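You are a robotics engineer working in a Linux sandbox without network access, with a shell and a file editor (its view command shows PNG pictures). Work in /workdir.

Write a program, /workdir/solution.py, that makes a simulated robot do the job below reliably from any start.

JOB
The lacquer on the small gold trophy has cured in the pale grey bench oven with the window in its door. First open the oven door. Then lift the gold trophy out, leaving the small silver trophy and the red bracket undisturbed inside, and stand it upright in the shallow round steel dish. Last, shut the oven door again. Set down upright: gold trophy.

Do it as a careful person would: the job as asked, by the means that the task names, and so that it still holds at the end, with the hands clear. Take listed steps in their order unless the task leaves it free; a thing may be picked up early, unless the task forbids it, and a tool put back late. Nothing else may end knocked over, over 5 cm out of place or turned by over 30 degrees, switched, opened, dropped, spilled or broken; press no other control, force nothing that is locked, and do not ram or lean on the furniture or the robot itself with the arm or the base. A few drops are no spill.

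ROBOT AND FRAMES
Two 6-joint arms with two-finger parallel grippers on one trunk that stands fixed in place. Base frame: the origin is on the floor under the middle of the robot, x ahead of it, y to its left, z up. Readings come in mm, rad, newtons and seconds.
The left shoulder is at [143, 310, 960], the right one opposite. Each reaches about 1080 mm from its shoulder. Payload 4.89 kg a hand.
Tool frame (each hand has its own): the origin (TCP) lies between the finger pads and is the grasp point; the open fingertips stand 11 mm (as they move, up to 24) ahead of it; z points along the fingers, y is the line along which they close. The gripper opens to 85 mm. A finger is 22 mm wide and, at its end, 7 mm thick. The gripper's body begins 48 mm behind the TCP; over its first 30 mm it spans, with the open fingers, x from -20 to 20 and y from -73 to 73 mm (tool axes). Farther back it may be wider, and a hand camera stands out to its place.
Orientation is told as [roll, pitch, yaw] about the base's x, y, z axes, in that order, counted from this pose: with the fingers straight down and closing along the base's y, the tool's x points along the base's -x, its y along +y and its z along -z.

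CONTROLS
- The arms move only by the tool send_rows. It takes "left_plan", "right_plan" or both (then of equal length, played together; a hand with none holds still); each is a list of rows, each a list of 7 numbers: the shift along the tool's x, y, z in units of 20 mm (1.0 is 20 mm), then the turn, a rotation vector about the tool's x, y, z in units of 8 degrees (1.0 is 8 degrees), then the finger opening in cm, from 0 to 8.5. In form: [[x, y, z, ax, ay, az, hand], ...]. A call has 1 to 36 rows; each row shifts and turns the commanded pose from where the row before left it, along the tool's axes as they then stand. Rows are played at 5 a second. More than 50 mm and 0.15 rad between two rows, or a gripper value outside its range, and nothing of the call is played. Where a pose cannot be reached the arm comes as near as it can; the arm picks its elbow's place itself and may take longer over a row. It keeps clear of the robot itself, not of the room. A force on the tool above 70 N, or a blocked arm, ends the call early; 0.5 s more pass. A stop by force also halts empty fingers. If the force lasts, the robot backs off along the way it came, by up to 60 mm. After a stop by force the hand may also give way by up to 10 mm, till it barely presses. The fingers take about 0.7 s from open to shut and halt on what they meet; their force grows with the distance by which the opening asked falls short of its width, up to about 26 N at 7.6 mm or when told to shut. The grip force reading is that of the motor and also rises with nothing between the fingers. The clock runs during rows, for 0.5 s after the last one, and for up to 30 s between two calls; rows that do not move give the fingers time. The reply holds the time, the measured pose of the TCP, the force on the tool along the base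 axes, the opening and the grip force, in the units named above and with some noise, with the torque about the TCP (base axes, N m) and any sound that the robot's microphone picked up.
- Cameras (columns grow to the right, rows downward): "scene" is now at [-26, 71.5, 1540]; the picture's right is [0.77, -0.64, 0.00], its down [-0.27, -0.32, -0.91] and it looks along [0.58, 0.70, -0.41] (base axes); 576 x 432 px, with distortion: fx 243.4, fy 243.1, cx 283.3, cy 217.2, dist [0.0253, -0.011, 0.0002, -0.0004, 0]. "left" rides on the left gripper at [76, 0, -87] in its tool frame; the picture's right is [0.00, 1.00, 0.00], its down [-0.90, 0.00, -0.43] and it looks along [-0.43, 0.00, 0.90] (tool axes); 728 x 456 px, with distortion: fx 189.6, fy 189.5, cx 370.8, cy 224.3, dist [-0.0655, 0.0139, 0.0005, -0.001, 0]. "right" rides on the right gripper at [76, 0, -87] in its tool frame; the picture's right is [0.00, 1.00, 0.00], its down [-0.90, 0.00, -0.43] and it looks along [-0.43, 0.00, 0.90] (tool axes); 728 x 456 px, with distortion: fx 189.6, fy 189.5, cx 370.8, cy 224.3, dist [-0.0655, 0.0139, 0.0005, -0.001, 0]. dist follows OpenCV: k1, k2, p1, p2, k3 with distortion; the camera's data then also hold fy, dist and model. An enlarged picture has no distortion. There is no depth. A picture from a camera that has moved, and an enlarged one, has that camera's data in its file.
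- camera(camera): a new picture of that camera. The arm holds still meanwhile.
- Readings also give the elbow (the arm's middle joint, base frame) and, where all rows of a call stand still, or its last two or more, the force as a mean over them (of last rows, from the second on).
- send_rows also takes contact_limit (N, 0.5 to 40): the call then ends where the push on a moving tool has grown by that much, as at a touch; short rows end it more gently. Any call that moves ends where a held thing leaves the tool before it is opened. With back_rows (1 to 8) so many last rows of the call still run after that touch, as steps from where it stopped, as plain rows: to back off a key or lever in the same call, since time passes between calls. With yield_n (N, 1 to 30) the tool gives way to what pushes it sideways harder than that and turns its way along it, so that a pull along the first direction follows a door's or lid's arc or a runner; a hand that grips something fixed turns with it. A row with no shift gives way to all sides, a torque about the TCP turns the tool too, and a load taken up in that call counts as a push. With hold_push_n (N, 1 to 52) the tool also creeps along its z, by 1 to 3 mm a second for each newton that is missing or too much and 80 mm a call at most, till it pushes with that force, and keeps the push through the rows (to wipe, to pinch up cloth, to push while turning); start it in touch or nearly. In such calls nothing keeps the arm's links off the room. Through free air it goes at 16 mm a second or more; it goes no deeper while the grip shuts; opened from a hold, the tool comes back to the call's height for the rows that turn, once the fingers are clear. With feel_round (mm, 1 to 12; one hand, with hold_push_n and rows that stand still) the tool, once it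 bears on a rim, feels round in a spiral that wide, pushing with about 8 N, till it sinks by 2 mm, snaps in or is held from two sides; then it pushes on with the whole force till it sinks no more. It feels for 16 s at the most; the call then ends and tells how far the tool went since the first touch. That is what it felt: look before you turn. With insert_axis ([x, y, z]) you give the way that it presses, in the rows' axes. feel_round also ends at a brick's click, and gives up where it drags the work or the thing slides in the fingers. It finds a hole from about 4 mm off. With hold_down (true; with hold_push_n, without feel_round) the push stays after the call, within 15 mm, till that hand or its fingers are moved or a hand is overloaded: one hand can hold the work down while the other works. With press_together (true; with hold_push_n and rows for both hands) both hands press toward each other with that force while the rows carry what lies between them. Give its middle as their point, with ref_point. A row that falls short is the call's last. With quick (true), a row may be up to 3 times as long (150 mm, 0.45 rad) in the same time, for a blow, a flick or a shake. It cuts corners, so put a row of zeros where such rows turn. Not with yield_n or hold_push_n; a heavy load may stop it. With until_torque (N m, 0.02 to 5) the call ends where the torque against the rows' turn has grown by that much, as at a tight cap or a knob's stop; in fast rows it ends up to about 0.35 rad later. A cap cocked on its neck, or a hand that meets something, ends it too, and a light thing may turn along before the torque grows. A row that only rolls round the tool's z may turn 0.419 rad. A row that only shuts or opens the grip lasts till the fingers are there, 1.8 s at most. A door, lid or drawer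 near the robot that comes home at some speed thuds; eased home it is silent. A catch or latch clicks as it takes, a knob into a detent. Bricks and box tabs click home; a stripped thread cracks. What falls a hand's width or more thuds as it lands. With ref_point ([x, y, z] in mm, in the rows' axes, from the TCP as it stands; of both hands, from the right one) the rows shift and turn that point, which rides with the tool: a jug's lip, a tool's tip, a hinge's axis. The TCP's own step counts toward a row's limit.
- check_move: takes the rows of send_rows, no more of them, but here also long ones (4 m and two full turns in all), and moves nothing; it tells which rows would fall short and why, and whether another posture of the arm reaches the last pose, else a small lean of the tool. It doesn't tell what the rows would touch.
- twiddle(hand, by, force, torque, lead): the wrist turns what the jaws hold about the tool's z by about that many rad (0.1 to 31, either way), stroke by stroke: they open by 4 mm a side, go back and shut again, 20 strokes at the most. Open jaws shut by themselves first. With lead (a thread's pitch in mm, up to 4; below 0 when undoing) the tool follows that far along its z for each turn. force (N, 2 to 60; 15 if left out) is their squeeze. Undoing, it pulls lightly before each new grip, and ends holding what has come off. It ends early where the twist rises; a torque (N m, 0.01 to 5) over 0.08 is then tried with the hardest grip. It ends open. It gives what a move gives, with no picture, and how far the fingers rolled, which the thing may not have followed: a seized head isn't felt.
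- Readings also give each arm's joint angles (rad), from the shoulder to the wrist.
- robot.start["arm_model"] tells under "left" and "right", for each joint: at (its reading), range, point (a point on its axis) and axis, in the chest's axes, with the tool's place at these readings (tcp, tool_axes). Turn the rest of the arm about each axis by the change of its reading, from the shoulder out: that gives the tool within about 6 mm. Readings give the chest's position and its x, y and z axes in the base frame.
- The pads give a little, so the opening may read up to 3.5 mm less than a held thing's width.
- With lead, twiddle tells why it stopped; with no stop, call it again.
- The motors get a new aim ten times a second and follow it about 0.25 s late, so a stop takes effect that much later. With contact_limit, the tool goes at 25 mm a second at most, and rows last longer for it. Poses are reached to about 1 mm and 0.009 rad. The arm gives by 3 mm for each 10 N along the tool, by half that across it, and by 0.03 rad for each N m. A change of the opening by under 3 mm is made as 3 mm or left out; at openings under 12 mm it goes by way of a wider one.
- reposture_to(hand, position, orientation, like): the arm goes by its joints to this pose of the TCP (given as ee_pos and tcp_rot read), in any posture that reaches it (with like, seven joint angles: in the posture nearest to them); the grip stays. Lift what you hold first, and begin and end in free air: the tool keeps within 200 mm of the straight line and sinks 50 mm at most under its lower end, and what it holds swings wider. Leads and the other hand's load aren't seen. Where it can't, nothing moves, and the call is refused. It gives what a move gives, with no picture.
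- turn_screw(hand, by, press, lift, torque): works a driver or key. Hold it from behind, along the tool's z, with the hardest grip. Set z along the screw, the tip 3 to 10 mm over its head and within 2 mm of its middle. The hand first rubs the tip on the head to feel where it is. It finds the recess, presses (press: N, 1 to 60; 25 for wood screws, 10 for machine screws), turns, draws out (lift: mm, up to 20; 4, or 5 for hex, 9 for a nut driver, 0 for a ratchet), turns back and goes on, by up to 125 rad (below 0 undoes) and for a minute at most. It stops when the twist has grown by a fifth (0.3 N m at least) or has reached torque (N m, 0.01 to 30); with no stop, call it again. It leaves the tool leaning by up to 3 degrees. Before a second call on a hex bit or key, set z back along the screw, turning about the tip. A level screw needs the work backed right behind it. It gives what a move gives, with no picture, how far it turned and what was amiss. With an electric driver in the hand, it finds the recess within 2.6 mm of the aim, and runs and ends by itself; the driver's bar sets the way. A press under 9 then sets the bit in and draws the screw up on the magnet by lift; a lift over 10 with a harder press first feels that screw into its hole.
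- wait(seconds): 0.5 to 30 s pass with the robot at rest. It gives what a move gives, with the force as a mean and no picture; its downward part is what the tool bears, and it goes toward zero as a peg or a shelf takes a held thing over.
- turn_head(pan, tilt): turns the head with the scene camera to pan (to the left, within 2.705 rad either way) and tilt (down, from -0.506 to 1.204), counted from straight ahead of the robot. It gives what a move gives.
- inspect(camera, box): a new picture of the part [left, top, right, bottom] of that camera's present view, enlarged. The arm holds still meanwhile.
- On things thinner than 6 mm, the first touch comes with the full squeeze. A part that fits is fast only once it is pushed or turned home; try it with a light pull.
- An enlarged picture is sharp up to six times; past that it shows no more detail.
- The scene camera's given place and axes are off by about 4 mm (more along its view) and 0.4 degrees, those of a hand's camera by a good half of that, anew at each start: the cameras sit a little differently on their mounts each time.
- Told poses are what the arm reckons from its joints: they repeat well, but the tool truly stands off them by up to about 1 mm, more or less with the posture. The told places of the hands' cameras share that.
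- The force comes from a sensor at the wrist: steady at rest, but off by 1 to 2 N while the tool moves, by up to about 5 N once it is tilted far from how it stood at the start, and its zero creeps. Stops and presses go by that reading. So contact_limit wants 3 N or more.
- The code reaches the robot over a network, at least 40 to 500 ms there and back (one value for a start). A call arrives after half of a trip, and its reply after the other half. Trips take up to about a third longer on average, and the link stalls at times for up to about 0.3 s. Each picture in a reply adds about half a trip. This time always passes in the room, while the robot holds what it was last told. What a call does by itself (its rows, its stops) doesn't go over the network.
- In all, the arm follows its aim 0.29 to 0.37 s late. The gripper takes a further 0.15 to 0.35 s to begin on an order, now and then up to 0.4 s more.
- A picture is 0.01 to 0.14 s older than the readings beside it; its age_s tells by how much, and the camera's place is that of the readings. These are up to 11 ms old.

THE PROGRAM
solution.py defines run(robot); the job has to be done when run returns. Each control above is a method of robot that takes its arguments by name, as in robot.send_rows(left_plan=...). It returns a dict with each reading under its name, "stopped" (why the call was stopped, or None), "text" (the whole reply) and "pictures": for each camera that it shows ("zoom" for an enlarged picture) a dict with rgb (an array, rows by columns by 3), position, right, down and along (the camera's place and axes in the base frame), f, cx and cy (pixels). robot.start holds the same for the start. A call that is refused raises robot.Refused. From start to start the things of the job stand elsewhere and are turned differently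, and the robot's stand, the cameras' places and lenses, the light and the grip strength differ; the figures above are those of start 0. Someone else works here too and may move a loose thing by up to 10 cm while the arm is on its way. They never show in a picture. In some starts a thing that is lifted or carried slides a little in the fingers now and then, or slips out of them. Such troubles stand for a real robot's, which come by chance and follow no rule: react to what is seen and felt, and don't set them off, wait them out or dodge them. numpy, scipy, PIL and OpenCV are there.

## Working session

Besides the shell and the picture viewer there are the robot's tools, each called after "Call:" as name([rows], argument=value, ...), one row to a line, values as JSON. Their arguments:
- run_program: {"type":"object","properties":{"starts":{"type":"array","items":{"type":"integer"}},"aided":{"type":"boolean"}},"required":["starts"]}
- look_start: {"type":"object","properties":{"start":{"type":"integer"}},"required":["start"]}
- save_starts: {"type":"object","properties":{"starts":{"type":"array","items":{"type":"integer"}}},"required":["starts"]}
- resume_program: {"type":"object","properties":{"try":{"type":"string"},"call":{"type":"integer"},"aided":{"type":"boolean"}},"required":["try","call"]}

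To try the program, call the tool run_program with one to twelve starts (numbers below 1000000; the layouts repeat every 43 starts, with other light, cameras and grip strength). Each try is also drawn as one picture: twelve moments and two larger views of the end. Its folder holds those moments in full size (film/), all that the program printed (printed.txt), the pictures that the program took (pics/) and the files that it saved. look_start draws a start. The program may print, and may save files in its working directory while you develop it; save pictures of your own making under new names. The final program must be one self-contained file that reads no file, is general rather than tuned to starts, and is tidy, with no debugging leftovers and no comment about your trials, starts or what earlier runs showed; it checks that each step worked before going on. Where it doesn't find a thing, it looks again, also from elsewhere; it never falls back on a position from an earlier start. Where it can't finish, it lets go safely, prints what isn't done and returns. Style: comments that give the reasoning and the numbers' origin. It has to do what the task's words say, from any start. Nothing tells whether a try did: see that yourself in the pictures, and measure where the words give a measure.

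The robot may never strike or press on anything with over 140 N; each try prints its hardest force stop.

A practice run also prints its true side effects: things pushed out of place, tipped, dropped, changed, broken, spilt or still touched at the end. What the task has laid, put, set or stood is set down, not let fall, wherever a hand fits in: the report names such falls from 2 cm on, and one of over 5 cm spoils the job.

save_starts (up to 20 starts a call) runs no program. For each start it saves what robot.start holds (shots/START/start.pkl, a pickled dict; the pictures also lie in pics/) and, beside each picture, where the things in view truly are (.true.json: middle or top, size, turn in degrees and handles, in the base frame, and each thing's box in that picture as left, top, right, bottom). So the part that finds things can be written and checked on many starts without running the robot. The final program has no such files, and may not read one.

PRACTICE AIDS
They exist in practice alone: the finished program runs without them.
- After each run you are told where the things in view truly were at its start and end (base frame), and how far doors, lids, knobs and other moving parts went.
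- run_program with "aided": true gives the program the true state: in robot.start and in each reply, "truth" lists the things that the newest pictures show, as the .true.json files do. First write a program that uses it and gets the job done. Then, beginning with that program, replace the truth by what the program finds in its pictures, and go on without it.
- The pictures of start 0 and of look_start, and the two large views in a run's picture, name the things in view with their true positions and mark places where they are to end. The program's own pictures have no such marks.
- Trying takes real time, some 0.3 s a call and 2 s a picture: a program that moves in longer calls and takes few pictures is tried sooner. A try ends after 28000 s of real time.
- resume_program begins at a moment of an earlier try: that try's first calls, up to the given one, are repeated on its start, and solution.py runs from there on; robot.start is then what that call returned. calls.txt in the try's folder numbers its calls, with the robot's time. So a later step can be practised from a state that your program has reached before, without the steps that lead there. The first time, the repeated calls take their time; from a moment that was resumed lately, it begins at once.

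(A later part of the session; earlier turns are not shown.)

```bash
cd /workdir; cat dev/src/4_sight.py
```

```text
# ---------------------------------------------------------------------------
# Pictures.  A thing is found by laying its known shape over the pictures and
# asking where its edges and colours fit.  Only differences between the
# logarithms of colours are used, so light and colour cast matter little.
# ---------------------------------------------------------------------------

class Camera:
    """A camera as it is told: its place, its axes (right, down, along) and its lens."""

    def __init__(self, picture):
        self.position = np.array(picture["position"], float)
        self.axes = np.c_[picture["right"], picture["down"], picture["along"]]
        self.focal = np.array([picture["f"], picture.get("fy", picture["f"])])
        self.centre = np.array([picture["cx"], picture["cy"]])
        self.size = np.array(picture["rgb"].shape[1::-1])
        self.bend = picture.get("dist", (0, 0))[:2]

    def pixels(self, points):
        local = (points - self.position) @ self.axes
        flat = np.clip(local[:, :2] / np.maximum(local[:, 2:], 1), -2.2, 2.2)
        square = np.minimum((flat ** 2).sum(1, keepdims=True), 4)
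        return self.centre + self.focal * flat * (1 + self.bend[0] * square + self.bend[1] * square ** 2)

    def shows(self, points):
        return (np.abs(self.pixels(points) / self.size - 0.5) < 0.5).all()

    def box_round(self, points):
        """The part of the picture that shows these points, as [left, top, right, bottom]."""
        pixels = self.pixels(points)
        low, high = np.clip([pixels.min(0), pixels.max(0)], 0, self.size)
        span = self.size * np.clip(((high - low) / self.size).max(), 1 / 6, 1)  # sharp up to six times
        corner = np.clip((low + high - span) / 2, 0, self.size - span)
        return [int(value) for value in (*corner, *(corner + span))]


class View:
    """An enlarged picture, asked about points of the oven's frame.

    mount: how far the camera truly sits off its told place (shift, then turn, in
    its own axes).  It and the room are shared, and get better as pictures come in.
    """
    CELL = 6  # pixels to a cell of the map of what is hidden

    def __init__(self, name, picture, mount, room):
        self.name, self.told, self.mount, self.room = name, Camera(picture), mount, room
        self.door = room.door
        self.rgb = cv2.GaussianBlur(picture["rgb"].astype(np.float32), (0, 0), 0.8)
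        cells = np.dstack(np.meshgrid(*(np.arange(self.CELL / 2, n + self.CELL, self.CELL) for n in self.told.size)))
        self.rays = unit(np.dstack([(cells - self.told.centre) / self.told.focal, np.ones(cells.shape[:2])]))
        self.free = np.full(cells.shape[:2], np.inf)  # how far one can see along each ray

    @property
    def eye(self):
        return self.room.to_oven(self.told.position + self.told.axes @ self.mount[:3])

    @property
    def axes(self):
        return turn_z(-self.room.yaw) @ self.told.axes @ Rotation.from_rotvec(self.mount[3:]).as_matrix()

    def behind(self, screens):
        """The same view with these balls in the way."""
        view = copy.copy(self)
        view.free = self.free.copy()
        for centre, radius in zip((screens[:, :3] - self.eye) @ self.axes, screens[:, 3]):
            if np.linalg.norm(centre) > radius + 18:  # the nearer ones are the camera's own housing
                along = self.rays @ centre
                hit = (along > 0) & (centre @ centre - along ** 2 < radius ** 2)
                view.free[hit] = np.minimum(view.free[hit], along[hit])
        return view

    def mind_oven(self):
        """Let the oven and its door hide what is well behind them, though not their own edges."""
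        for frame, boxes in ((np.eye(3), CASE_BOXES), (turn_z(-self.door), DOOR_BOXES)):
            eye, rays = self.eye @ frame, self.rays @ self.axes.T @ frame + 1e-9
            for box in boxes:
                near, far = np.sort((np.array(box)[:, None, None] - eye) / rays, axis=0)
                enter, leave = near.max(-1), far.min(-1)
                self.free = np.where((0 < enter) & (enter < leave), np.minimum(self.free, enter + 35), self.free)

    def sample(self, points):
        """The colours at these points, and whether the points can be seen."""
        x, y, z = np.float32(self.axes.T) @ np.float32(points - self.eye).reshape(-1, 3).T
        (fx, fy), (cx, cy), (width, height) = np.float32([self.told.focal, self.told.centre, self.told.size])
        u = np.clip(cx + fx * x / np.maximum(z, 1e-3), 0, width - 1)
        v = np.clip(cy + fy * y / np.maximum(z, 1e-3), 0, height - 1)
        seen = (u > 1) & (u < width - 2) & (v > 1) & (v < height - 2)
        seen &= x * x + y * y + z * z < self.free[v.astype(int) // self.CELL, u.astype(int) // self.CELL] ** 2
        maps = (np.resize(part, (len(part) // 1024 + 1, 1024)) for part in (u, v))  # remap wants short rows
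        colours = cv2.remap(self.rgb, *maps, cv2.INTER_LINEAR).reshape(-1, 3)[:len(u)]
        return colours.reshape(points.shape), seen.reshape(points.shape[:-1])

    def tones(self, points):
        """As sample, in logarithms; the 15 keeps the grain of dark parts from counting."""
        colours, seen = self.sample(points)
        return np.log(colours + 15), seen


def lightness(tones):
    return tones @ np.float32([0.33, 0.34, 0.33])


def yellowness(tones):
    return tones @ np.float32([0.5, 0.5, -1])


def redness(tones):
    return tones @ np.float32([1, -1, 0])


def difference(a, b):
    """How unlike two tones are; a very strong edge counts little more than a plain one."""
    distance = np.sqrt((a - b) ** 2 @ np.float32([0.33, 0.34, 0.33]))
    return distance / (0.75 + 1.5 * distance)


def search(merit, axes, tries=4):
    """The best few places on a grid, well apart, each bettered within its cell."""
    values = grid(*axes)
    merits = np.concatenate([merit(part) for part in np.array_split(values, len(values) // 1000 + 1)])
    steps = np.array([np.ptp(axis[:2]) for axis in axes])
    found = []
    for _ in range(tries):
        best = values[merits.argmax()]
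        found.append(evolve(merit, best - steps, best + steps, 100, 3))
        merits[(np.abs(values - best) <= 2.5 * steps).all(1)] = -np.inf
    return [values for values, _ in sorted(found, key=lambda pair: -pair[1])]


def placed(points, places):
    """A shape's points for each of many places [x, y, z, turn about z]."""
    x, y, z, angle = places.T[..., None]
    c, s = np.cos(angle), np.sin(angle)
    return np.stack([x + c * points[:, 0] - s * points[:, 1], y + s * points[:, 0] + c * points[:, 1],
                     z + points[:, 2]], -1)


# -- the oven and the cameras' mounts ----------------------------------------

def rectangle(left, right, bottom, top, x, deeper, inset):
    corners = np.array([(x, left, bottom), (x, left, top), (x, right, top), (x, right, bottom)])
    return [(a + inset * unit(b - a), b - inset * unit(b - a), deeper) for a, b in zip(corners, np.roll(corners, -1, 0))]


# Straight edges between pale and dark, measured in pictures to about 0.5 mm: from,
# to (the dark is on the right), and how much deeper in x the edge lies when seen
# from its dark side, which shows the window's reveal, for one.
PANEL_EDGES = rectangle(-386, -483.2, 266, 302.8, 27.3, -2, 4) + [((27.5, -385, 17.7), (27.5, -500, 17.7), 0)]
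DOOR_EDGES = rectangle(-55, -303.2, 72.5, 275.9, 0, 22.8, 18) + [((-1.4, -10, 19.5), (-1.4, -350, 19.5), 0)]
MOUTH_EDGES = [((28, -30.8, 110), (28, -30.8, 290), 2), ((25.7, -40, 301), (25.7, -320, 301), 0),
               ((28.4, -329.3, 290), (28.4, -329.3, 110), 2.3), ((49.7, -60, 91.3), (49.7, -300, 91.3), 0)]
# The same for one wide open finger and the palm, in the tool's frame; the other side is its mirror.
FINGER_EDGES = [((12, 43.4, 5), (12, 43.4, -23), 0), ((-10, 42.3, -15), (-10, 42.3, 5), 0),
                ((-7, 42.4, 10.5), (9, 42.4, 10.5), 0), ((12, 43.4, -27.1), (12, 46.9, -27.1), 0),
                ((12, 6, -49.5), (12, 13, -49.5), 0), ((12, 52, -4), (12, 52, -21), 0)]
FINGER_EDGES += [(np.multiply(b, (1, -1, 1)), np.multiply(a, (1, -1, 1)), 0) for a, b, _ in FINGER_EDGES]
BUTTONS = np.array([(15.0, -410, 60), (15, -460, 60)])  # green, red

# How far off the cameras are said to be, split over the axes.
MOUNT_ERRORS = {"scene": (2.3, 2.3, 5, 0.004, 0.004, 0.004),
                "left": (1.4, 1.4, 3.3, 0.0025, 0.0025, 0.0025), "right": (1.4, 1.4, 3.3, 0.0025, 0.0025, 0.0025)}


def edge_points(edges, eye, spacing=12):
    """Points along straight edges, each with the direction across the line of sight toward the dark."""
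    points, normals = [], []
    for start, end, deeper in edges:
        along = np.subtract(end, start)
        line = np.linspace(start, end, int(np.linalg.norm(along) / spacing) + 2)
        line[:, 0] += deeper * (np.cross(along, (-1, 0, 0)) @ (eye - start) > 0)
        points.append(line)
        normals.append(unit(np.cross(along, eye - line)))
    return np.vstack(points), np.vstack(normals)


def spot_oven(view):
    """The rough place [x, y, z, yaw] of the shut oven in the frame of the view's room, or None."""
    points, normals = (part[::3] for part in edge_points(PANEL_EDGES + DOOR_EDGES, np.array([-800, -250, 600])))

    def merit(places, gap=14):
        (paint, seen), (dark, seen_too), (buttons, lit) = (
            view.tones(placed(part, places)) for part in (points - gap * normals, points + gap * normals, BUTTONS))
        seen &= seen_too
        white = (paint * seen[..., None]).sum(1, keepdims=True) / (seen.sum(1)[:, None, None] + 1e-6)
        steps = np.clip(lightness(paint - dark), -0.3, 0.7) - 0.5 * np.abs(paint - white).max(-1)
        signals = np.clip(redness(buttons - white) * (-1, 1), -0.2, 0.6)
        return (steps * seen).mean(1) + 0.4 * (signals * lit).mean(1)

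    # Anywhere at bench height within the arms' reach, turned more or less toward the robot.
    rough = search(merit, [np.arange(200, 1200, 20), np.arange(-1000, 1300, 20), [BENCH_TOP], np.arange(-1.3, 1.4, 0.2)])
    scope = np.array([50, 50, 0, 0.2])
    place, worth = max((evolve(lambda places: merit(places, 6), near - scope, near + scope) for near in rough[:2]),
                       key=lambda pair: pair[1])
    return place if worth > 0.33 else None  # the oven in full view is worth 0.85, clutter up to 0.25


def edge_offsets(view, points, normals, reach):
    """How far along its normal each edge from pale to dark is found, and how sure that is (0 to 1)."""
    steps = np.linspace(-reach, reach, 33)
    colours, seen = view.sample(points[:, None] + steps[:, None] * normals[:, None])
    grey = colours.mean(-1)
    drops = (grey[:, :-4] - grey[:, 4:]) / (grey.mean(1, keepdims=True) + 10) * (1 - 0.5 * (steps[2:-2] / reach) ** 2)
    best = 1 + drops[:, 1:-1].argmax(1)
    a, b, c = (drops[np.arange(len(points)), best + k] for k in (-1, 0, 1))
    between = np.clip(0.5 * (a - c) / np.minimum(a - 2 * b + c, -1e-9), -1, 1)  # the top of a parabola
    clear = seen.all(1) & (b >= np.maximum(np.maximum(a, c), 0.08))
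    return steps[best + 2] + between * (steps[1] - steps[0]), clear * np.minimum(b / 0.3, 1), seen.all(1)


def fit_oven(room, mounts, views, finger_views, reaches):
    """Better the oven's place and the cameras' mounts together, from the edges in all these views.

    finger_views: views of a hand's own open fingers, each with the tool's position
    and axes.  Returns the share of the oven's edges in view that fit in the end.
    """
    spread = np.r_[1000, 1000, 0.7, 1, np.concatenate([MOUNT_ERRORS[name] for name in mounts])]
    for reach in reaches:
        sights = []  # view, points, normals, whether they move with the oven
        for view, position, axes in finger_views:
            position, axes = room.to_oven(position), turn_z(-room.yaw) @ axes
            points, normals = edge_points(FINGER_EDGES, (view.eye - position) @ axes, 4)
            sights.append((view, position + points @ axes.T, normals @ axes.T, False))
        sights += [(view, *edge_points(PANEL_EDGES + (MOUTH_EDGES if view.door else DOOR_EDGES), view.eye), True)
                   for view in views]
        rows, offsets, weights, counted = [], [], [], []
        for view, points, normals, on_oven in sights:
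            offset, sure, seen = edge_offsets(view, points, normals, reach if on_oven else reach / 2)
            by_oven = np.c_[normals, np.cross(points, normals)[:, 2]] * on_oven
            by_mount = -np.c_[normals @ view.axes, np.cross(points - view.eye, normals) @ view.axes]
            rows.append(np.hstack([by_oven] + [by_mount * (name == view.name) for name in mounts]))
            offsets.append(offset)
            weights.append(sure / (2.0 if on_oven else 0.6) ** 2)  # the oven's edges share the arm's own error
            counted.append(seen & on_oven)
        rows, offsets, weights, counted = map(np.concatenate, (rows, offsets, weights, counted))
        now = np.r_[0, 0, room.origin[2] - BENCH_TOP, 0, np.concatenate(list(mounts.values()))]
        change = np.zeros(len(now))
        for _ in range(5):  # least squares, with less and less trust in what does not fit
            trust = weights / (1 + ((offsets - rows @ change) / (reach / 4)) ** 2)
            change = np.linalg.solve(rows.T @ (trust[:, None] * rows) + np.diag(spread ** -2.0),
                                     rows.T @ (trust * offsets) - now / spread ** 2)
        room.origin, room.yaw = room.to_base(change[:3]), room.yaw + change[3]
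        for mount, part in zip(mounts.values(), change[4:].reshape(-1, 6)):
            mount += part
    fits = (np.abs(offsets - rows @ change) < 1.5) & (weights > 0)
    return (fits & counted).sum() / max(counted.sum(), 1)


# -- the loose things ----------------------------------------------------------

def rim_outline(centres, axes, radius, angles, eye):
    """Points of circles, at angles from their far side, with outward directions across the line of sight."""
    away = (centres - eye)[:, None]
    sideways = unit(np.cross(axes[:, None], away))
    far = np.cross(sideways, axes[:, None])
    c, s = np.cos(angles)[..., None], np.sin(angles)[..., None]
    outward = c * far + s * sideways
    normals = unit(np.cross(c * sideways - s * far, away + radius * outward))
    return centres[:, None] + radius * outward, normals * np.sign(dot(normals, outward))[..., None]


def trophy_profile():
    """Radius, height and the outward normal's two parts, along a trophy's foot, stem, knob and cup."""
    corners = np.array([(13.4, 18), (4.8, 26), (3.7, 42), (8.3, 48), (3.4, 56), (14.8, 67), (21.3, 85), (23.2, 104)])
    return np.array([(*(a + (b - a) * (k + 0.5) / count), *(unit(b - a)[::-1] * (1, -1)))
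                     for a, b, count in zip(corners, corners[1:], (2, 3, 1, 1, 2, 3, 3)) for k in range(count)]).T


PROFILE = trophy_profile()
CUP = 75.0  # about where the trophy's outline has its middle
SHELF_AREA = ((55, 335), (-310, -45))
# How plainly a trophy shows: the gold one 0.3 to 0.6, the silver one about 0.2, an empty place under 0.1.
PLAIN, FAINT = 0.2, 0.1


def trophy_outline(feet, axes, eye):
    """The outline of trophies as seen from eye: points, outward directions, and which points count."""
    radius, height, outward, upward = PROFILE
    toward = eye - feet
    rise = dot(toward, axes)[:, None]
    across = toward - rise * axes
    distance = np.linalg.norm(across, axis=1, keepdims=True)
    near, sideways = (across / distance)[:, None], np.cross(axes, across / distance)[:, None]
    # The line of sight grazes a cone where its normal is square to it.
    cosine = (outward * radius - upward * (rise - height)) / (outward * distance)
    grazed = np.abs(cosine) < 0.85
    cosine = np.clip(cosine, -1, 1)[..., None]
    points, normals = [], []
    for side in (1, -1):
        radial = cosine * near + side * np.sqrt(1 - cosine ** 2) * sideways
        points.append(feet[:, None] + height[:, None] * axes[:, None] + radius[:, None] * radial)
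        normals.append(outward[:, None] * radial + upward[:, None] * axes[:, None])
    # Of the cup's rim the far side is the outline, or from below the near side.
    # From above, the foot's near side stands out against the block.
    counted = [grazed, grazed]
    for level, size, turn, shows in ((TROPHY_HEIGHT, RIM_RADIUS, np.pi * (rise < TROPHY_HEIGHT), True),
                                     (height[0] - 2, 13.4, np.pi, rise > 0.3 * distance)):
        circle = rim_outline(feet + level * axes, axes, size, turn + np.linspace(-0.9, 0.9, 4), eye)
        points, normals = points + [circle[0]], normals + [circle[1]]
        counted.append(np.broadcast_to(shows, circle[0].shape[:2]))
    return np.hstack(points), np.hstack(normals), np.hstack(counted)


def edge_fit(view, points, normals, gap):
    """For each point: how much more the picture changes across the outline than beside it.

    Also the tones just inside and outside, and whether the point is in view.
    """
    (inside, seen), (outside, seen_too), (beyond, _) = (view.tones(points + k * gap * normals) for k in (-1, 1, 3))
    return difference(inside, outside) - 0.7 * difference(outside, beyond), inside, outside, seen & seen_too


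def trophy_fit(views, feet, axes, gap, golden=True):
    """How well trophies fit, summed over the views, and how many whole views of them that makes."""
    fit = shown = 0
    axes = np.broadcast_to(axes, feet.shape)
    for view in views:
        points, normals, counted = trophy_outline(feet, axes, view.eye)
        worth, inside, outside, seen = edge_fit(view, points, normals, gap)
        if golden:
            worth = worth + 0.6 * np.clip(yellowness(inside - outside), -0.3, 0.5)
        fit, shown = fit + (worth * seen * counted).mean(1), shown + (seen * counted).mean(1)
    return fit, shown


def fit_trophy(views, trophy, shift, lean, golden=True):
    """Move a trophy by up to shift along each axis, and lean it, till it fits best.

    Returns it with how plainly it shows, which is little where it is mostly hidden.
    """
    def moved(changes):
        axes = unit(trophy.axis + changes[..., 3:]) if lean else trophy.axis
        return trophy.foot + changes[..., :3] + CUP * (trophy.axis - axes), axes

    def merit(changes, gap):  # what the pictures leave open stays as it was
        return trophy_fit(views, *moved(changes), gap, golden)[0] - 0.004 * ((changes / (scope + 1e-6)) ** 2).sum(1)

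    scope = np.r_[np.broadcast_to(shift, 3), [lean] * 3]
    rough, _ = evolve(lambda changes: merit(changes, 3.5), -scope, scope, 500, 9)
    near = np.minimum(scope, [4, 4, 4, 0.08, 0.08, 0.08])
    best, _ = evolve(lambda changes: merit(changes, 1.3), rough - near, rough + near, 200, 8)
    fit, shown = trophy_fit(views, *moved(best[None]), 1.3, golden)
    return Trophy(*moved(best)), fit[0] / max(shown[0], 0.7)


def fit_hold(views, room, grasp, pose, swing):
    """The grasp as the trophy truly sits in a hand at pose, and how plainly that shows.

    Between the pads it can slide a little, and swing by up to swing about the line that joins them.
    """
    position, axes = room.to_oven(pose[:3]), turn_z(-room.yaw) @ tool_axes(grasp.posture, pose)

    def slid(changes):  # of pitch, roll, height and short, and sideways for the errors of arm and camera
        return Grasp(grasp.posture, grasp.yaw, *(np.array(grasp[2:6]) + changes[..., :4]).T, grasp.opening)

    def fit(changes):
        feet, ups = in_hand(slid(changes))
        feet[:, 1] += changes[:, 4]
        return trophy_fit(views, position + feet @ axes.T, ups @ axes.T, 1.6)

    def best_near(angle):
        middle, scope = np.array([angle, 0, 0, 0, 0]), np.array([0.07, 0.05, 8, 5, 1.5])
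        changes, worth = evolve(lambda c: fit(c)[0] - 0.006 * (((c - middle) / scope) ** 2).sum(1),
                                middle - scope, middle + scope, 300, 7)
        return changes, worth - 0.04 * (angle != 0)  # fits differ by that much by chance

    count = int(swing / 0.14)
    best, _ = max(map(best_near, 0.14 * np.arange(-count, count + 1)), key=lambda pair: pair[1])
    worth, shown = fit(best[None])
    return slid(best), worth[0] / max(shown[0], 0.7)


def hidden_by(trophy, views):
    """The same views, knowing what a trophy hides."""
    screens = np.array([(*(trophy.foot + height * trophy.axis), radius)
                        for height, radius in ((92, 27), (75, 23), (50, 13), (33, 10), (12, 24))])
    return [view.behind(screens) for view in views]


def golden_look(views, feet, axes):
    """How much the colours speak for the gold trophy: a cup yellower than what is round it, and a white block."""
    heights, offsets = np.array([(72, 11), (84, 15), (96, 17), (84, 42), (9, 7), (9, 36)]).T[..., None]
    worth = 0
    for view in views:
        sideways = unit(np.cross(axes, view.eye - feet))[:, None]
        for side in (1, -1):
            tones, seen = view.tones(feet[:, None] + heights * axes[:, None] + side * offsets * sideways)
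            yellow, white = yellowness(tones), lightness(tones) - yellowness(tones)
            cup = np.clip(yellow[:, :3] - np.maximum(yellow[:, 3:4], 0.45), 0, 0.4) * seen[:, :3]  # wood has 0.5
            block = np.clip(white[:, 4] - white[:, 5], 0, 0.6) * seen[:, 4]
            worth = worth + (cup.mean(1) + 0.25 * block) / 2
    return worth


def spot_trophy(views, room, area, level, golden=True, lying=False):
    """The best fit of a trophy that stands or lies at this level within an area, as from fit_trophy.

    It is not sought where the room has something else.
    """
    def laid(places):  # places give where the cup is, and the heading from the foot to it
        axes = leaning(places[:, 2], LYING_TILT * lying)
        return np.c_[places[:, :2] - CUP * axes[:, :2], np.full(len(axes), level + LYING_FOOT * lying)], axes

    def merit(places):
        feet, axes = laid(places)
        taken = room.distance(room.to_base(feet + 85 * axes)[:, None])[:, 0] < 12
        return trophy_fit(views, feet, axes, 0.6 * step, golden)[0] + golden * golden_look(views, feet, axes) - 9 * taken

    step = 8 if lying else 5
    headings = np.arange(0, 2 * np.pi, 0.25) if lying else [0]
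    rough = np.array(search(merit, [np.arange(*area[0], step), np.arange(*area[1], step), headings], tries=8))
    return fit_trophy(views, Trophy(*(part[0] for part in laid(rough[:1]))), (6, 6, 3 * lying), 0.15 * lying, golden)


def box_edges(low, high, count):
    """Points on the twelve edges of a box, each with the edge's direction and the way out of the box."""
    middle, half = np.add(low, high) / 2, np.subtract(high, low) / 2
    found = []
    for along in np.eye(3):
        for out in grid(*[[0] if k else [-1, 1] for k in along]):
            found += [(middle + half * (out + share * along), along, out) for share in np.linspace(-0.7, 0.7, count)]
    return np.array(found).transpose(1, 0, 2)


def box_outline(edges, places, eye):
    """Such edges for many places: their points, outward directions across the line of sight, and which are outline."""
    points, along, out = placed(edges[0], places), *(placed(part, places * [0, 0, 0, 1]) for part in edges[1:])
    toward = unit(eye - points)
    normals = unit(np.cross(along, toward))
    side = dot(normals, out)
    return points, normals * np.sign(side)[..., None], np.abs(side) > 1  # one face shows, the other does not


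def spot_bracket(views):
    """The bracket's [x, y, turn] on the shelf, or None.  It is an angle plate, 80 by 40 mm and 45 mm tall."""
    edges = np.hstack([box_edges((-40, -20, 0), (40, 20, 5), 2), box_edges((-40, -20, 5), (-35, 20, 45), 2)])
    body = np.r_[grid([-20, 0, 30], [-10, 10], [4]), grid([-37], [-10, 10], [18, 36])]

    def pink(view, points):  # gold and wood are red too, but more yellow
        tones, seen = view.tones(points)
        return np.clip(4 * (redness(tones) - 0.4 * yellowness(tones) - 0.1), 0, 1), seen

    def filled(places):
        return np.mean([np.multiply(*pink(view, placed(body, places))).mean(1) for view in views], axis=0)

    def outlined(places, gap):
        worth = 0.5 * filled(places)
        for view in views:
            points, normals, counted = box_outline(edges, places, view.eye)
            (inside, seen), (outside, seen_too) = (pink(view, points + k * gap * normals) for k in (-1, 1))
            worth = worth + 2 * ((inside - outside) * (seen & seen_too & counted)).mean(1) / len(views)
        return worth

    place = search(filled, [np.arange(*SHELF_AREA[0], 12), np.arange(*SHELF_AREA[1], 12), [SHELF], np.arange(0, 6.3, 0.4)])[0]
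    near = [np.arange(-42, 43, 7) + place[0], np.arange(-42, 43, 7) + place[1], [SHELF], np.arange(0, 6.3, 0.25)]
    place, scope = search(lambda places: outlined(places, 4), near)[0], np.array([6, 6, 0, 0.15])
    place, worth = evolve(lambda places: outlined(places, 1.5), place - scope, place + scope, 150, 5)
    return place[[0, 1, 3]] if worth > 0.3 else None  # it is worth 0.6 to 1


def spot_shelf(views, room):
    """The gold trophy, the silver one and the bracket on the shelf; None for any that does not show."""
    clear = replace(room, gold=None, silver=None, bracket=None)
    gold, plainness = spot_trophy(views, clear, SHELF_AREA, SHELF)
    if plainness < PLAIN:  # then it may have fallen over
        gold, plainness = spot_trophy(views, clear, SHELF_AREA, SHELF, lying=True)
    if plainness > PLAIN:
        clear.gold = gold
    rest = hidden_by(gold, views) if clear.gold else views
    silver, plainness = spot_trophy(rest, clear, SHELF_AREA, SHELF, golden=False)
    if plainness < FAINT:
        return clear.gold, None, None
    if clear.gold:
        clear.gold, _ = fit_trophy(hidden_by(silver, views), gold, (5, 5, 0), 0.1 * (not gold.stands))
    return clear.gold, silver, spot_bracket(hidden_by(silver, rest))


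DOOR_PARTS = [((0, -55, 19), (23, -2, 330)), ((0, -358, 19), (23, -303, 330)), ((0, -303, 19), (23, -55, 72.5)),
              ((0, -303, 276), (23, -55, 330)), ((-39, -334, 135), (-31, -326, 230))]  # stiles, rails, handle


def spot_door(views):
    """The door's angle, by the outline of its frame and its handle, and how plainly that shows."""
    edges = np.hstack([box_edges(*box, 5) for box in DOOR_PARTS])

    def merit(angles, gap):
        worth = 0
        for view in views:
            points, normals, counted = box_outline(edges, np.c_[np.zeros((len(angles), 3)), -angles], view.eye)
            fit, _, _, seen = edge_fit(view, points, normals, gap)
            worth = worth + (fit * (seen & counted)).sum(1) / counted.sum(1)
        return worth / len(views)

    angles = np.arange(-0.02, DOOR_STOP + 0.03, 0.003)
    worth = merit(angles, 2.5)
    return angles[worth.argmax()], worth.max(), worth[np.abs(angles - angles[worth.argmax()]) > 0.03].max()


def spot_dish(views, area):
    """The middle of the dish's floor within an area, or None.  Its rim parts grey steel from yellow wood."""
    def fit(places, gap):
        centres, total, shown = np.c_[places, np.full(len(places), DISH_HEIGHT - 1)], 0, 0
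        for view in views:
            rim = rim_outline(centres, UP[None], DISH_RADIUS, np.arange(0, 6.2, 0.26), view.eye)
            worth, inside, outside, seen = edge_fit(view, *rim, gap)
            total = total + ((worth + np.clip(yellowness(outside - inside), -0.2, 0.3)) * seen).mean(1)
            shown = shown + seen.mean(1)
        return total / np.maximum(shown, 0.8)

    rough = search(lambda places: fit(places, 6), [np.arange(*area[0], 8), np.arange(*area[1], 8)])
    found = [evolve(lambda places: fit(places, 2.5), near - 7, near + 7, 60, 4) for near in rough]
    place, worth = max(found, key=lambda pair: pair[1])
    return np.r_[place, DISH_FLOOR] if worth > 0.33 else None  # it is worth 0.45 to 0.6, other things up to 0.27
```

```bash
cd /workdir; cat dev/src/5_body.py
```

```text
# ---------------------------------------------------------------------------
# Driving the arms
# ---------------------------------------------------------------------------

class Arm:
    """One arm.  Rows are steps from the pose last commanded, so that is kept here."""

    def __init__(self, body, hand):
        self.body, self.hand = body, hand
        self.posture = Posture(hand, False, False)  # as it stands at the start, fingers down
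        self.opening = 85.0
        self.hold = None  # the grasp, while the hand has the trophy
        self.position, self.axes = self.measured()
        self.heading = (0.0, np.pi / 2)  # about the yaw and pitch last commanded
        self.adrift = True  # the commanded pose is known only as well as the arm reached it

    def reading(self, name):
        return self.body.reply[f"{self.hand}_{name}"]

    def measured(self):
        return np.array(self.reading("ee_pos"), float), axes_from_orientation(self.reading("tcp_rot"))

    def joints(self):
        return np.delete(self.reading("joint angles"), 2)  # the third of the seven never moves

    def width(self):
        return float(np.clip(self.reading("gripper_width"), 0, 85))

    def pose(self):
        return poses_of(self.posture, self.position[None], self.axes[None], self.heading)[0]

    def follow(self, path, **options):
        """Go through these poses, a row each where that is allowed.  False if the arm was stopped."""
        steps, position, axes = [], self.position, self.axes
        for goal, goal_axes in zip(path, tool_axes(self.posture, path)):
            turn = Rotation.from_matrix(axes.T @ goal_axes).as_rotvec()
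            parts = 1 + int(max(np.linalg.norm(goal[:3] - position) / 45, np.linalg.norm(turn) / 0.14))
            shift = (goal[:3] - position) / parts
            for _ in range(parts):
                row = [*(shift @ axes / 20), *(np.degrees(turn) / parts / 8), self.opening / 10]
                position, axes = position + shift, axes @ Rotation.from_rotvec(turn / parts).as_matrix()
                steps.append((row, position, axes, goal[3:5]))
        for first in range(0, len(steps), 36):
            rows, positions, axes, headings = zip(*steps[first:first + 36])
            reply = self.body.call("send_rows", **{f"{self.hand}_plan": list(rows)}, **options)
            if reply["stopped"] or "out of reach" in reply["text"]:
                self.position, self.axes = self.measured()  # the robot goes on from where it stopped
                self.heading = headings[np.abs(axes - self.axes).sum((1, 2)).argmin()]
                self.adrift = True
                return False
            self.position, self.axes, self.heading = positions[-1], axes[-1], headings[-1]
        return True

    def grip(self, opening):
        """Drive the fingers to an opening; returns the width at which they stand."""
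        self.opening = float(opening)
        self.follow(np.tile(self.pose(), (3, 1)))
        return self.width()

    def lifting_force(self):
        """The upward force on the tool at rest.  Its zero wanders, so only changes count."""
        self.body.call("wait", seconds=0.5)
        return self.reading("force")[2]

    def reposture(self, joints):
        position, axes, _ = forward(self.hand, joints)
        self.body.call("reposture_to", hand=self.hand, position=position.tolist(),
                       orientation=orientation_from_axes(axes).tolist(), like=np.insert(joints, 2, 0).tolist())
        self.position, self.axes, self.heading, self.adrift = position, axes, (0.0, 0.0), False
        if np.abs(self.joints() - joints).max() > 0.2:
            raise Trouble(f"the {self.hand} arm did not take the posture asked")

    def change_posture(self, posture):
        """From its home pose in one posture to that in another.

        The arm stands upright, swings round by the outside, away from the head,
        flips its wrist up there, and leans over again.
        """
        def upright(posture):
            front = Posture(self.hand, False, posture.over != posture.back)  # the same sense of the wrist
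            return np.r_[home_joints(posture)[0], 0.0, 0.5, home_joints(front)[3:]]

        stages = [home_joints(self.posture), upright(self.posture), upright(posture), home_joints(posture)]
        for start, goal, steps in zip(stages, stages[1:], (2, 5, 2)):  # an odd number skips the straight wrist
            for joints in np.linspace(start, goal, steps + 1)[1:]:
                self.reposture(joints)
        self.posture = posture


class Body:
    """The robot with its newest readings."""

    def __init__(self, robot):
        self.robot, self.reply = robot, robot.start
        self.arms = {hand: Arm(self, hand) for hand in SIDE}
        self.cameras = {name: Camera(picture) for name, picture in robot.start["pictures"].items()}
        self.camera_turns = {hand: arm.axes.T @ self.cameras[hand].axes for hand, arm in self.arms.items()}
        self.clicks = 0  # heard so far

    def call(self, control, **arguments):
        try:
            reply = getattr(self.robot, control)(**arguments)
        except self.robot.Refused as refusal:
            raise Trouble(f"{control} was refused: {refusal}") from refusal
        self.reply = {**self.reply, **reply}  # a picture's reply has no readings
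        self.clicks += "click" in reply["text"]
        return reply

    def turn_head(self, pan, tilt):
        self.call("turn_head", pan=float(np.clip(pan, -2.7, 2.7)), tilt=float(np.clip(tilt, -0.5, 1.2)))
        self.cameras["scene"] = Camera(self.call("camera", camera="scene")["pictures"]["scene"])

    def box_round(self, name, points):
        """The part of a camera's picture that shows these points; the head turns to them if need be."""
        if name in self.arms:
            position, axes = self.arms[name].measured()
            self.cameras[name].position = position + axes @ CAMERA_PLACE
            self.cameras[name].axes = axes @ self.camera_turns[name]
        elif not self.cameras[name].shows(points):
            x, y, z = points.mean(0) - self.cameras[name].position
            self.turn_head(np.arctan2(y, x), np.arctan2(-z, np.hypot(x, y)))
        return self.cameras[name].box_round(points)


class Worker:
    """The robot in its room: it moves along planned paths and takes pictures."""

    def __init__(self, robot):
        self.body = Body(robot)
        self.arms = self.body.arms
        self.room = Room(np.zeros(3), 0.0)  # the base frame, until the oven is found
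        self.mounts = {name: np.zeros(6) for name in MOUNT_ERRORS}

    # -- moving --------------------------------------------------------------

    def now(self):
        """The room with the arms as they stand."""
        return replace(self.room, parked={hand: arm.joints() for hand, arm in self.arms.items()})

    def at_home(self):
        """The room as it will be when each arm in turn finds the other parked."""
        parked = {hand: home_joints(arm.posture._replace(back=False)) for hand, arm in self.arms.items()}
        return replace(self.room, parked=parked)

    def gaps(self, arm):
        room, opening = self.now(), arm.width()
        return carry_gaps(room, arm.hold) if arm.hold else lambda poses: room.gaps(arm.posture, poses, opening)

    def follow(self, arm, path, **options):
        """As Arm.follow, and it notices if the trophy has slipped out."""
        arrived = arm.follow(path, **options)
        if arm.hold and (arm.width() if arrived else arm.grip(0)) < LEAST_GRIP:
            # Until it is seen again, keep clear of it as if it stood right below.
            x, y, z = self.room.to_oven(arm.position)
            self.room.gold, arm.hold = Trophy(np.array([x, y, SHELF if x > 50 and y > -330 else 0])), None
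            raise Trouble("the gold trophy slipped out of the fingers")
        return arrived

    def drive(self, arm, path):
        """Follow a path; where there is little room, stop at the first touch.  False if stopped."""
        narrow = np.convolve(self.gaps(arm)(path).min(1) < 7, np.ones(5))[3:-2] > 0
        parts = np.split(np.arange(len(narrow)), np.flatnonzero(np.diff(narrow)) + 1)
        return all(self.follow(arm, path[part + 1], **({"contact_limit": 9} if narrow[part[0]] else {})) for part in parts)

    def go(self, arm, goal, hint=None, until=0):
        """Move toward a pose, till the TCP is within until of it.  Returns the rest of the way, a hint for later."""
        for _ in range(3):
            if lengths(goal - arm.pose()) < 1:
                return None
            path = find_path(self.gaps(arm), arm.pose(), goal, hint)
            if path is None:
                raise Trouble(f"there is no free way for the {arm.hand} arm")
            stop = max(np.flatnonzero(np.linalg.norm(path[:, :3] - goal[:3], axis=1) >= until), default=0)
            if stop == 0 or self.drive(arm, path[:stop + 1]):
                return path[stop:]
            hint = None
        raise Trouble(f"the {arm.hand} arm was stopped again and again")

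    def park(self, arm):
        """Bring an arm home, leaning forward, where it is out of the other's way."""
        self.go(arm, home_pose(arm.posture))
        if arm.posture.back:
            arm.change_posture(Posture(arm.hand, False, False))
        if arm.adrift:
            arm.reposture(home_joints(arm.posture))

    def park_both(self):
        for arm in sorted(self.arms.values(), key=lambda arm: arm.position[2]):  # the one at work first
            self.park(arm)

    def take(self, posture):
        """The arm for this posture, ready in it, with the other arm parked."""
        self.park(self.arms[OTHER[posture.hand]])
        arm = self.arms[posture.hand]
        if arm.posture != posture:
            self.go(arm, home_pose(arm.posture))
            arm.change_posture(posture)
        return arm

    def raise_arms(self):
        """From the start pose straight up and in, then tip the hands toward the bench."""
        for arm in self.arms.values():
            home = home_pose(arm.posture)
            start = np.r_[arm.position, 0, np.pi / 2, 0]
            above = np.r_[home[:3] + (-50, 0, 10), start[3:]]
            if not arm.follow(np.r_[straight(start, above, 30)[1:], straight(above, home, 30)[1:]]):
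                raise Trouble(f"the {arm.hand} arm could not be raised")
            arm.reposture(home_joints(arm.posture))

    # -- looking -------------------------------------------------------------

    def enlarge(self, camera, box):
        picture = self.body.call("inspect", camera=camera, box=box)["pictures"]["zoom"]
        return View(camera, picture, self.mounts[camera], self.room)

    def behind_arms(self, view):
        screens = np.vstack([robot_balls(hand, arm.joints(), arm.width()) for hand, arm in self.arms.items()])
        margin = 10 if view.name == "scene" else 3  # a hand's camera knows well where its own fingers are
        return view.behind(np.c_[self.room.to_oven(screens[:, :3]), screens[:, 3] + margin])

    def look(self, camera, points):
        """An enlarged view of these points of the oven's frame, which knows what the arms and the oven hide."""
        view = self.behind_arms(self.enlarge(camera, self.body.box_round(camera, self.room.to_base(points))))
        view.mind_oven()
        return view

    def move_eye(self, hands, eye, target, roll):
        """Bring the camera of the first of these hands that has room for it near eye.  Returns that hand, or None."""
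        for hand in hands:
            posture = self.arms[hand].posture._replace(back=False)
            pose = lookout(self.at_home(), posture, np.array(eye), np.array(target), roll, self.arms[hand].width())
            if pose is not None:
                self.go(self.take(posture), pose)
                return hand
        return None

    def look_round(self, points, offsets):
        """Views of these points from the head, and by a hand from each of these offsets from their middle."""
        self.park_both()
        views, middle = [self.look("scene", points)], points.mean(0)
        hands = sorted(SIDE, key=lambda hand: np.linalg.norm(self.room.to_base(middle) - arm_base(hand)))
        for offset in offsets:
            hand = self.move_eye(hands, middle + offset, middle, 0.0)
            if hand:
                views.append(self.look(hand, points))
        return views
```

```bash
cd /workdir; cat dev/src/6_job.py
```

```text
# ---------------------------------------------------------------------------
# The job
# ---------------------------------------------------------------------------

WIDE_OPEN = DOOR_STOP - np.radians(1)
AT_CATCH = 0.08  # the door's angle within which its catch pulls

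# What to enlarge, in the oven's frame; the fingers in the tool's.
OVEN_FRONT = box_corners((-10, -530, -10), (30, 20, 350))
OVEN_INSIDE = box_corners((45, -335, 85), (280, -25, 215))
DOOR_SWEEP = box_corners((-380, -380, 0), (30, 150, 340))
FINGERS = box_corners((-15, -60, -55), (15, 60, 15))

# Places for a hand's camera in the oven's frame, each with a roll.  Two views
# rolled against each other show how the camera truly sits on the hand.
EYES_SHUT = [((-330, -60, 330), 1.3), ((-300, -260, 300), -1.3)]
EYES_OPEN = [("left", (-200, -170, 240), 1.3), ("left", (-230, -60, 290), -1.3),
             ("right", (-200, -330, 280), 1.3), ("right", (-230, -210, 300), -1.3)]
EYES_NEARER = [("left", (-90, -80, 270), 0), ("right", (-90, -280, 270), 0), ("right", (-140, -180, 180), 0)]
BOTH_SIDES = [(-140, 120, 210), (-140, -120, 210)]  # from a thing on the bench


def round_about(point, reach):
    return point + box_corners([-reach] * 3, [reach] * 3)


def stretch_of_bench(y, half):
    """An area, and the corners of the space above it.  Behind it stand the oven and other people's things."""
    return ((BENCH_EDGE, 220), (y - half, y + half)), box_corners((BENCH_EDGE, y - half, 0), (200, y + half, 60))


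class Job(Worker):
    def __init__(self, robot):
        super().__init__(robot)
        self.finger_views, self.oven_views = [], []  # all that tell about the oven's place and the cameras' mounts
        self.gold_views = []  # those that show the gold trophy where it is now

    # -- the oven ------------------------------------------------------------

    def refit_oven(self, reaches):
        return fit_oven(self.room, self.mounts, self.oven_views, self.finger_views, reaches) > 0.5

    def find_oven(self):
        for hand, arm in self.arms.items():
            position, axes = arm.measured()
            box = self.body.box_round(hand, position + FINGERS @ axes.T)
            self.finger_views.append((self.enlarge(hand, box), position, axes))
        for pan in (None, 0.0, 0.8, -0.8):
            if pan is not None:
                self.body.turn_head(pan, 0.5)
            self.room.origin, self.room.yaw = np.zeros(3), 0.0
            whole = [0, 0, *self.body.cameras["scene"].size.tolist()]
            place = spot_oven(self.behind_arms(self.enlarge("scene", whole)))
            if place is not None:
                self.room.origin, self.room.yaw = place[:3], place[3]
                self.oven_views = [self.look("scene", OVEN_FRONT)]
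                if self.refit_oven((20, 12, 7, 5)):
                    return
        raise Trouble("the oven was not found")

    def study_oven(self):
        """Measure the oven closely, with the hand that is to open it."""
        hand = self.best_swing(WIDE_OPEN).posture.hand
        for eye, roll in EYES_SHUT:
            seeing = self.move_eye([hand, OTHER[hand]], eye, (20, -255, 170), roll)
            if seeing:
                self.oven_views.append(self.look(seeing, OVEN_FRONT))
        if not self.refit_oven((14, 9, 6, 4)):
            raise Trouble("the close views do not show the oven where the head saw it")

    # -- the door ------------------------------------------------------------

    def best_swing(self, goal):
        options = swings(self.at_home(), goal)
        if not options:
            raise Trouble("the door's handle is out of reach")
        return options[0]

    def swing_door(self, swing):
        """Take the handle, swing the door as planned, let go, and look how it stands."""
        arm = self.take(swing.posture)
        arm.grip(HANDLE_OPENING)
        self.go(arm, swing.poses[0])
        if 6 < arm.grip(0) < 14:  # the bar is 10 mm thick
            clicks = self.body.clicks
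            path = respace(swing.poses, np.interp(swing.angles, [0.03, 0.15], [2.5, 20]))
            caught = self.room.handle_angle(path[1:, :3]) < AT_CATCH
            # The catch takes up to 40 N; elsewhere the door runs freely unless something is in its way.
            parts = np.split(np.arange(len(caught)), np.flatnonzero(np.diff(caught)) + 1)
            arrived = all(arm.follow(path[part + 1], **({} if caught[part[0]] else {"contact_limit": 30})) for part in parts)
            if arrived and swing.angles[-1] == 0 and self.body.clicks == clicks:
                push = np.r_[turn_z(self.room.yaw) @ (14, 0, 0), 0, 0, 0]  # the arm gives by 3 mm for each 10 N
                arm.follow(straight(path[-1], path[-1] + push, 1)[1:], contact_limit=40)
                arm.follow(path[-1:])
            self.room.door = max(self.room.handle_angle(arm.measured()[0]), 0.0)
        arm.grip(HANDLE_OPENING)
        self.park(arm)
        self.look_at_door()

    def look_at_door(self):
        self.look("scene", DOOR_SWEEP)

    def open_door(self):
        for _ in range(3):
            swing = self.best_swing(WIDE_OPEN)
            if swing.angles[-1] - self.room.door < 0.15:
                break
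            self.swing_door(swing)
            if self.room.door > WIDE_OPEN - 0.15:
                break
        if self.room.door < 0.9:
            raise Trouble("the door did not open far enough")

    def shut_door(self):
        gold = self.room.gold
        if gold is not None and not gold.on_shelf and in_sweep(gold.middle, self.room.door):
            raise Trouble("the gold trophy is in the door's way")
        for _ in range(4):
            if self.room.door < 0.012:  # from 0.02 on the catch draws it home
                return
            self.swing_door(self.best_swing(0.0))
        raise Trouble("the door did not shut")

    # -- finding the loose things ----------------------------------------------

    def survey(self):
        """Find the things on the shelf.  False if the gold trophy is not among them."""
        views = []
        for eyes in (EYES_OPEN, EYES_NEARER):
            for hand, eye, roll in eyes:
                if self.move_eye([hand], eye, (120, -200, 160), roll):
                    self.oven_views.append(self.look(hand, OVEN_FRONT))
                    views.append(self.look(hand, OVEN_INSIDE))
            self.park_both()
            views.append(self.look("scene", OVEN_FRONT))
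            self.oven_views.append(views[-1])
            self.refit_oven((9, 6, 4))
            gold, silver, bracket = spot_shelf(views, self.room)
            if all(thing is not None for thing in (gold, silver, bracket)):
                break
        if silver is None or bracket is None:
            raise Trouble("the silver trophy or the bracket cannot be seen, so the hand could not keep clear of it")
        self.room.silver, self.room.bracket = silver, bracket
        if gold is not None:
            self.room.gold, self.gold_views = gold, hidden_by(silver, views)
        return gold is not None

    def search_bench(self, y):
        """Look for the gold trophy on the bench round y, roughly and then closely.  False if it is not there."""
        area, corners = stretch_of_bench(y, 200)
        views = self.look_round(corners, [(-170, 110, 300), (-170, -110, 300)])
        clear = replace(self.room, gold=None, dish=None)
        guess, plainness = max((spot_trophy(views, clear, area, 0, lying=lying) for lying in (False, True)),
                               key=lambda pair: pair[1])
        if plainness < FAINT:
            return False
        self.room.gold = guess
        views += self.look_round(round_about(guess.middle, 80), BOTH_SIDES)
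        gold, plainness = fit_trophy(views, guess, (15, 15, 25), 0.6)  # it may lean on something
        if gold.axis[2] > 0.97:
            gold, plainness = fit_trophy(views, Trophy(gold.foot), (5, 5, 3), 0)
        self.room.gold, self.gold_views = gold, views
        return plainness > PLAIN

    def find_gold(self):
        """Find the gold trophy anew, beginning where it was last."""
        last = self.room.gold
        searches = [self.survey] + [partial(self.search_bench, y) for y in (-180, -520, -860)]
        if last is not None and not last.on_shelf:
            searches.insert(0, partial(self.search_bench, last.middle[1]))
        if not any(search() for search in searches):
            self.room.gold = None
            raise Trouble("the gold trophy is neither in the oven nor on the bench")

    def find_dish(self):
        for offsets in ([], [(-200, 0, 380)]):
            for y in (-600, 0, -1150):  # beside the oven, before it, and farther along
                area, corners = stretch_of_bench(y, 330)
                dish = spot_dish(hidden_by(self.room.gold, self.look_round(corners, offsets)), area)
                if dish is not None:
                    self.room.dish = dish
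                    return
        raise Trouble("the steel dish was not found")

    def follow_dish(self, views, trophy):
        """Note the dish's place anew if these views show it; someone may have moved it by up to 100 mm."""
        dish = spot_dish(hidden_by(trophy, views), self.room.dish[:2, None] + (-125, 125))
        if dish is not None:
            self.room.dish = dish
        return dish is not None

    # -- moving the trophy -------------------------------------------------------

    def check_gold(self, arm):
        """Look at the trophy from the approaching hand; better its place, or find that it was moved."""
        gold = self.room.gold
        views = hidden_by(self.room.silver, [self.look(arm.hand, round_about(gold.middle, 110))])
        scope, lean = ((1, 1, 0), 0) if gold.stands else ((1, 1, 0.3), 0.1)
        seen, plainness = fit_trophy(views, gold, 12 * np.array(scope), lean)
        if plainness > PLAIN:
            # One view tells well where across the picture it is, and less well how far.
            shift, sight = seen.middle - gold.middle, unit(gold.middle - views[0].eye)
            moved = np.linalg.norm(np.cross(shift, sight)) > 5 or abs(shift @ sight) > 10
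        else:
            level = gold.foot[2] - LYING_FOOT * (not gold.stands)
            _, elsewhere = spot_trophy(views, replace(self.room, gold=None, dish=None), gold.middle[:2, None] + (-140, 140),
                                       level, lying=not gold.stands)
            moved = elsewhere > plainness + 0.1
        if moved:
            raise Trouble("the gold trophy is no longer where it was")
        self.gold_views += views
        self.room.gold, _ = fit_trophy(self.gold_views, gold, 4 * np.array(scope), lean / 2)

    def check_hold(self, arm, swing, points=np.zeros((0, 3))):
        """Look how the trophy sits in the hand.  Returns the views, which also show these points."""
        points = np.r_[points, round_about(self.room.to_oven(arm.position), 90)]
        views = [self.look(camera, points) for camera in (arm.hand, "scene")]
        hold, plainness = fit_hold(views, self.room, arm.hold, arm.pose(), swing)
        if plainness > PLAIN:
            arm.hold = hold
        return views

    def held(self, arm):
        """The trophy where the hand has it."""
        (foot,), (axis,) = in_hand(arm.hold)
        position, axes = arm.measured()
        return Trophy(self.room.to_oven(position + axes @ foot), turn_z(-self.room.yaw) @ axes @ axis)

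    def pick_up(self, arm, plan):
        """Go to the grasp in stages, looking again after each, and lift the trophy."""
        arm.grip(plan.grasp.opening)
        way = plan.way_in
        for distance in (230, 120, 55, 0):
            way = self.go(arm, grasp_poses(self.room, plan.grasp, self.room.gold)[0], way, distance)
            if distance:
                self.check_gold(arm)
        if not LEAST_GRIP < arm.grip(0) < 52:
            arm.grip(plan.grasp.opening)
            raise Trouble("the fingers did not close on the gold trophy")
        arm.hold, gold = plan.grasp, self.room.gold
        self.drive(arm, straight(arm.pose(), raised(self.now(), arm.hold, arm.pose(), gold.on_shelf), 3))
        if not gold.stands:
            self.check_hold(arm, swing=1.5)

    def carry(self, arm, place, way):
        """Bring the trophy just above a place, looking on the way.  Returns the place, for the dish may move."""
        to_dish = place.foot is self.room.dish
        for distance in (140, 0, 0, 0):
            aim, room = set_down_pose(self.now(), arm.hold, place)
            if room < LEAST_ROOM:
                raise Trouble("the hand cannot put the trophy there as it holds it now")
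            way = self.go(arm, raised(self.now(), arm.hold, aim, place.on_shelf), way, distance)
            if to_dish or not distance:
                views = self.check_hold(arm, 0.6, round_about(place.foot, 150 * to_dish))
                if to_dish and self.follow_dish(views, self.held(arm)):
                    place = Trophy(self.room.dish)
            if not distance and lengths(set_down_pose(self.now(), arm.hold, place)[0] - aim) < 15:
                break
        return place

    def lower(self, arm, end, depth):
        """Go down to a pose and on by up to depth, till something bears the trophy.  False if nothing does."""
        hanging = arm.lifting_force()
        near, deepest = end + [0, 0, 8, 0, 0, 0], end - [0, 0, depth, 0, 0, 0]
        path = np.r_[straight(arm.pose(), near, 5), straight(near, deepest, 1 + depth / 100)]
        for limit in (3, 4, 6):  # the force is a little off while the tool moves, so a stop may be false
            self.follow(arm, path[path[:, 2] < arm.position[2]], contact_limit=limit)
            if arm.lifting_force() - hanging > 1.5:  # it weighs 2.3 N
                return True
        return False

    def release(self, arm, stands):
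        """Open the fingers as far as there is room for them."""
        held = self.held(arm)
        self.room.gold, arm.hold = Trophy(held.foot) if stands else held, None
        openings = np.arange(LET_GO_WIDTH, 85, 4)
        rooms = self.now().clearance(arm.posture, np.tile(arm.pose(), (len(openings), 1)), openings)
        arm.grip(openings[rooms.argmax()])

    def put_down(self, arm, place, way=None):
        """Carry the trophy to a place, set it down by touch, and let go."""
        for _ in range(3):
            place, way = self.carry(arm, place, way), None
            hover, end = arm.pose(), set_down_pose(self.now(), arm.hold, place)[0]
            if self.lower(arm, end, depth=16) and arm.position[2] - end[2] < 14:  # any higher, it is on the rim
                return self.release(arm, place.stands)
            self.follow(arm, straight(arm.pose(), hover, 8)[1:])
        raise Trouble("the trophy does not come to rest where it should")

    def put_aside(self, arm):
        """Be rid of the trophy without dropping it: in a free place, or failing that right below."""
        places = [place for place in free_places(self.now()) if set_down_pose(self.now(), arm.hold, place)[1] > 4]
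        for place in places[:3]:
            if arm.hold:
                with suppress(Trouble):
                    self.put_down(arm, place)
        if arm.hold:
            self.lower(arm, arm.pose() - [0, 0, 10, 0, 0, 0], depth=max(self.held(arm).foot[2], 0) + 10)
            self.release(arm, self.held(arm).axis[2] > 0.97)

    def let_go(self):
        for arm in self.arms.values():
            if arm.hold:
                self.put_aside(arm)

    def check_stood(self, arm):
        """Draw the hand back and look whether the trophy is as it was put, and where the dish is."""
        gold, home = self.room.gold, home_pose(arm.posture)
        points = round_about(gold.middle, 100)
        way = self.go(arm, home, until=np.linalg.norm(home[:3] - arm.position) - 110)
        views = [self.look(arm.hand, points)]
        self.go(arm, home, way)
        self.park(arm)
        views.append(self.look("scene", points))
        seen, plainness = fit_trophy(views, gold, (14, 14, 5), 0.4)
        if gold.on_shelf or not gold.stands or plainness < PLAIN or seen.axis[2] < 0.985:
            self.find_gold()
        else:
            self.room.gold, self.gold_views = fit_trophy(views, Trophy(seen.foot), (5, 5, 3), 0)[0], views
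        if not gold.on_shelf and not self.follow_dish(views, self.room.gold):
            self.find_dish()

    def in_dish(self):
        gold = self.room.gold
        return gold.stands and np.linalg.norm(gold.foot - self.room.dish) < DISH_FLOOR_RADIUS - 13  # with all its block

    def move_trophy(self):
        self.find_gold()
        self.find_dish()
        for _ in range(7):
            plan = plan_fetch(self.at_home()) or plan_fetch(self.at_home())  # the search is a random one
            if plan is None:
                raise Trouble("no hand can reach the gold trophy without disturbing something")
            try:
                arm = self.take(plan.grasp.posture)
                self.pick_up(arm, plan)
                self.put_down(arm, plan.place, plan.way_out)
                self.check_stood(arm)
            except Trouble as trouble:
                print(f"Looking again: {trouble}.")
                self.let_go()
                self.find_gold()
                self.find_dish()
            if self.in_dish():
                return
        raise Trouble("too many tries went wrong")

    # -- all of it -----------------------------------------------------------

    def attempt(self, aim, *steps):
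        """Do steps in turn; if one fails, tell what is not done and why."""
        try:
            for step in steps:
                step()
        except Trouble as trouble:
            print(f"NOT DONE: {aim}, because {trouble}.")
            return False
        return True

    def run(self):
        if not self.attempt("the whole job", self.raise_arms, self.find_oven, self.study_oven):
            return
        moved = self.attempt("opening the door and moving the trophy", self.open_door, self.move_trophy)
        shut = self.attempt("shutting the door", self.let_go, self.shut_door)
        if self.attempt("clearing the hands", self.park_both) and moved and shut:
            print("Done: the gold trophy stands in the dish and the oven is shut.")


def run(robot):
    Job(robot).run()
```

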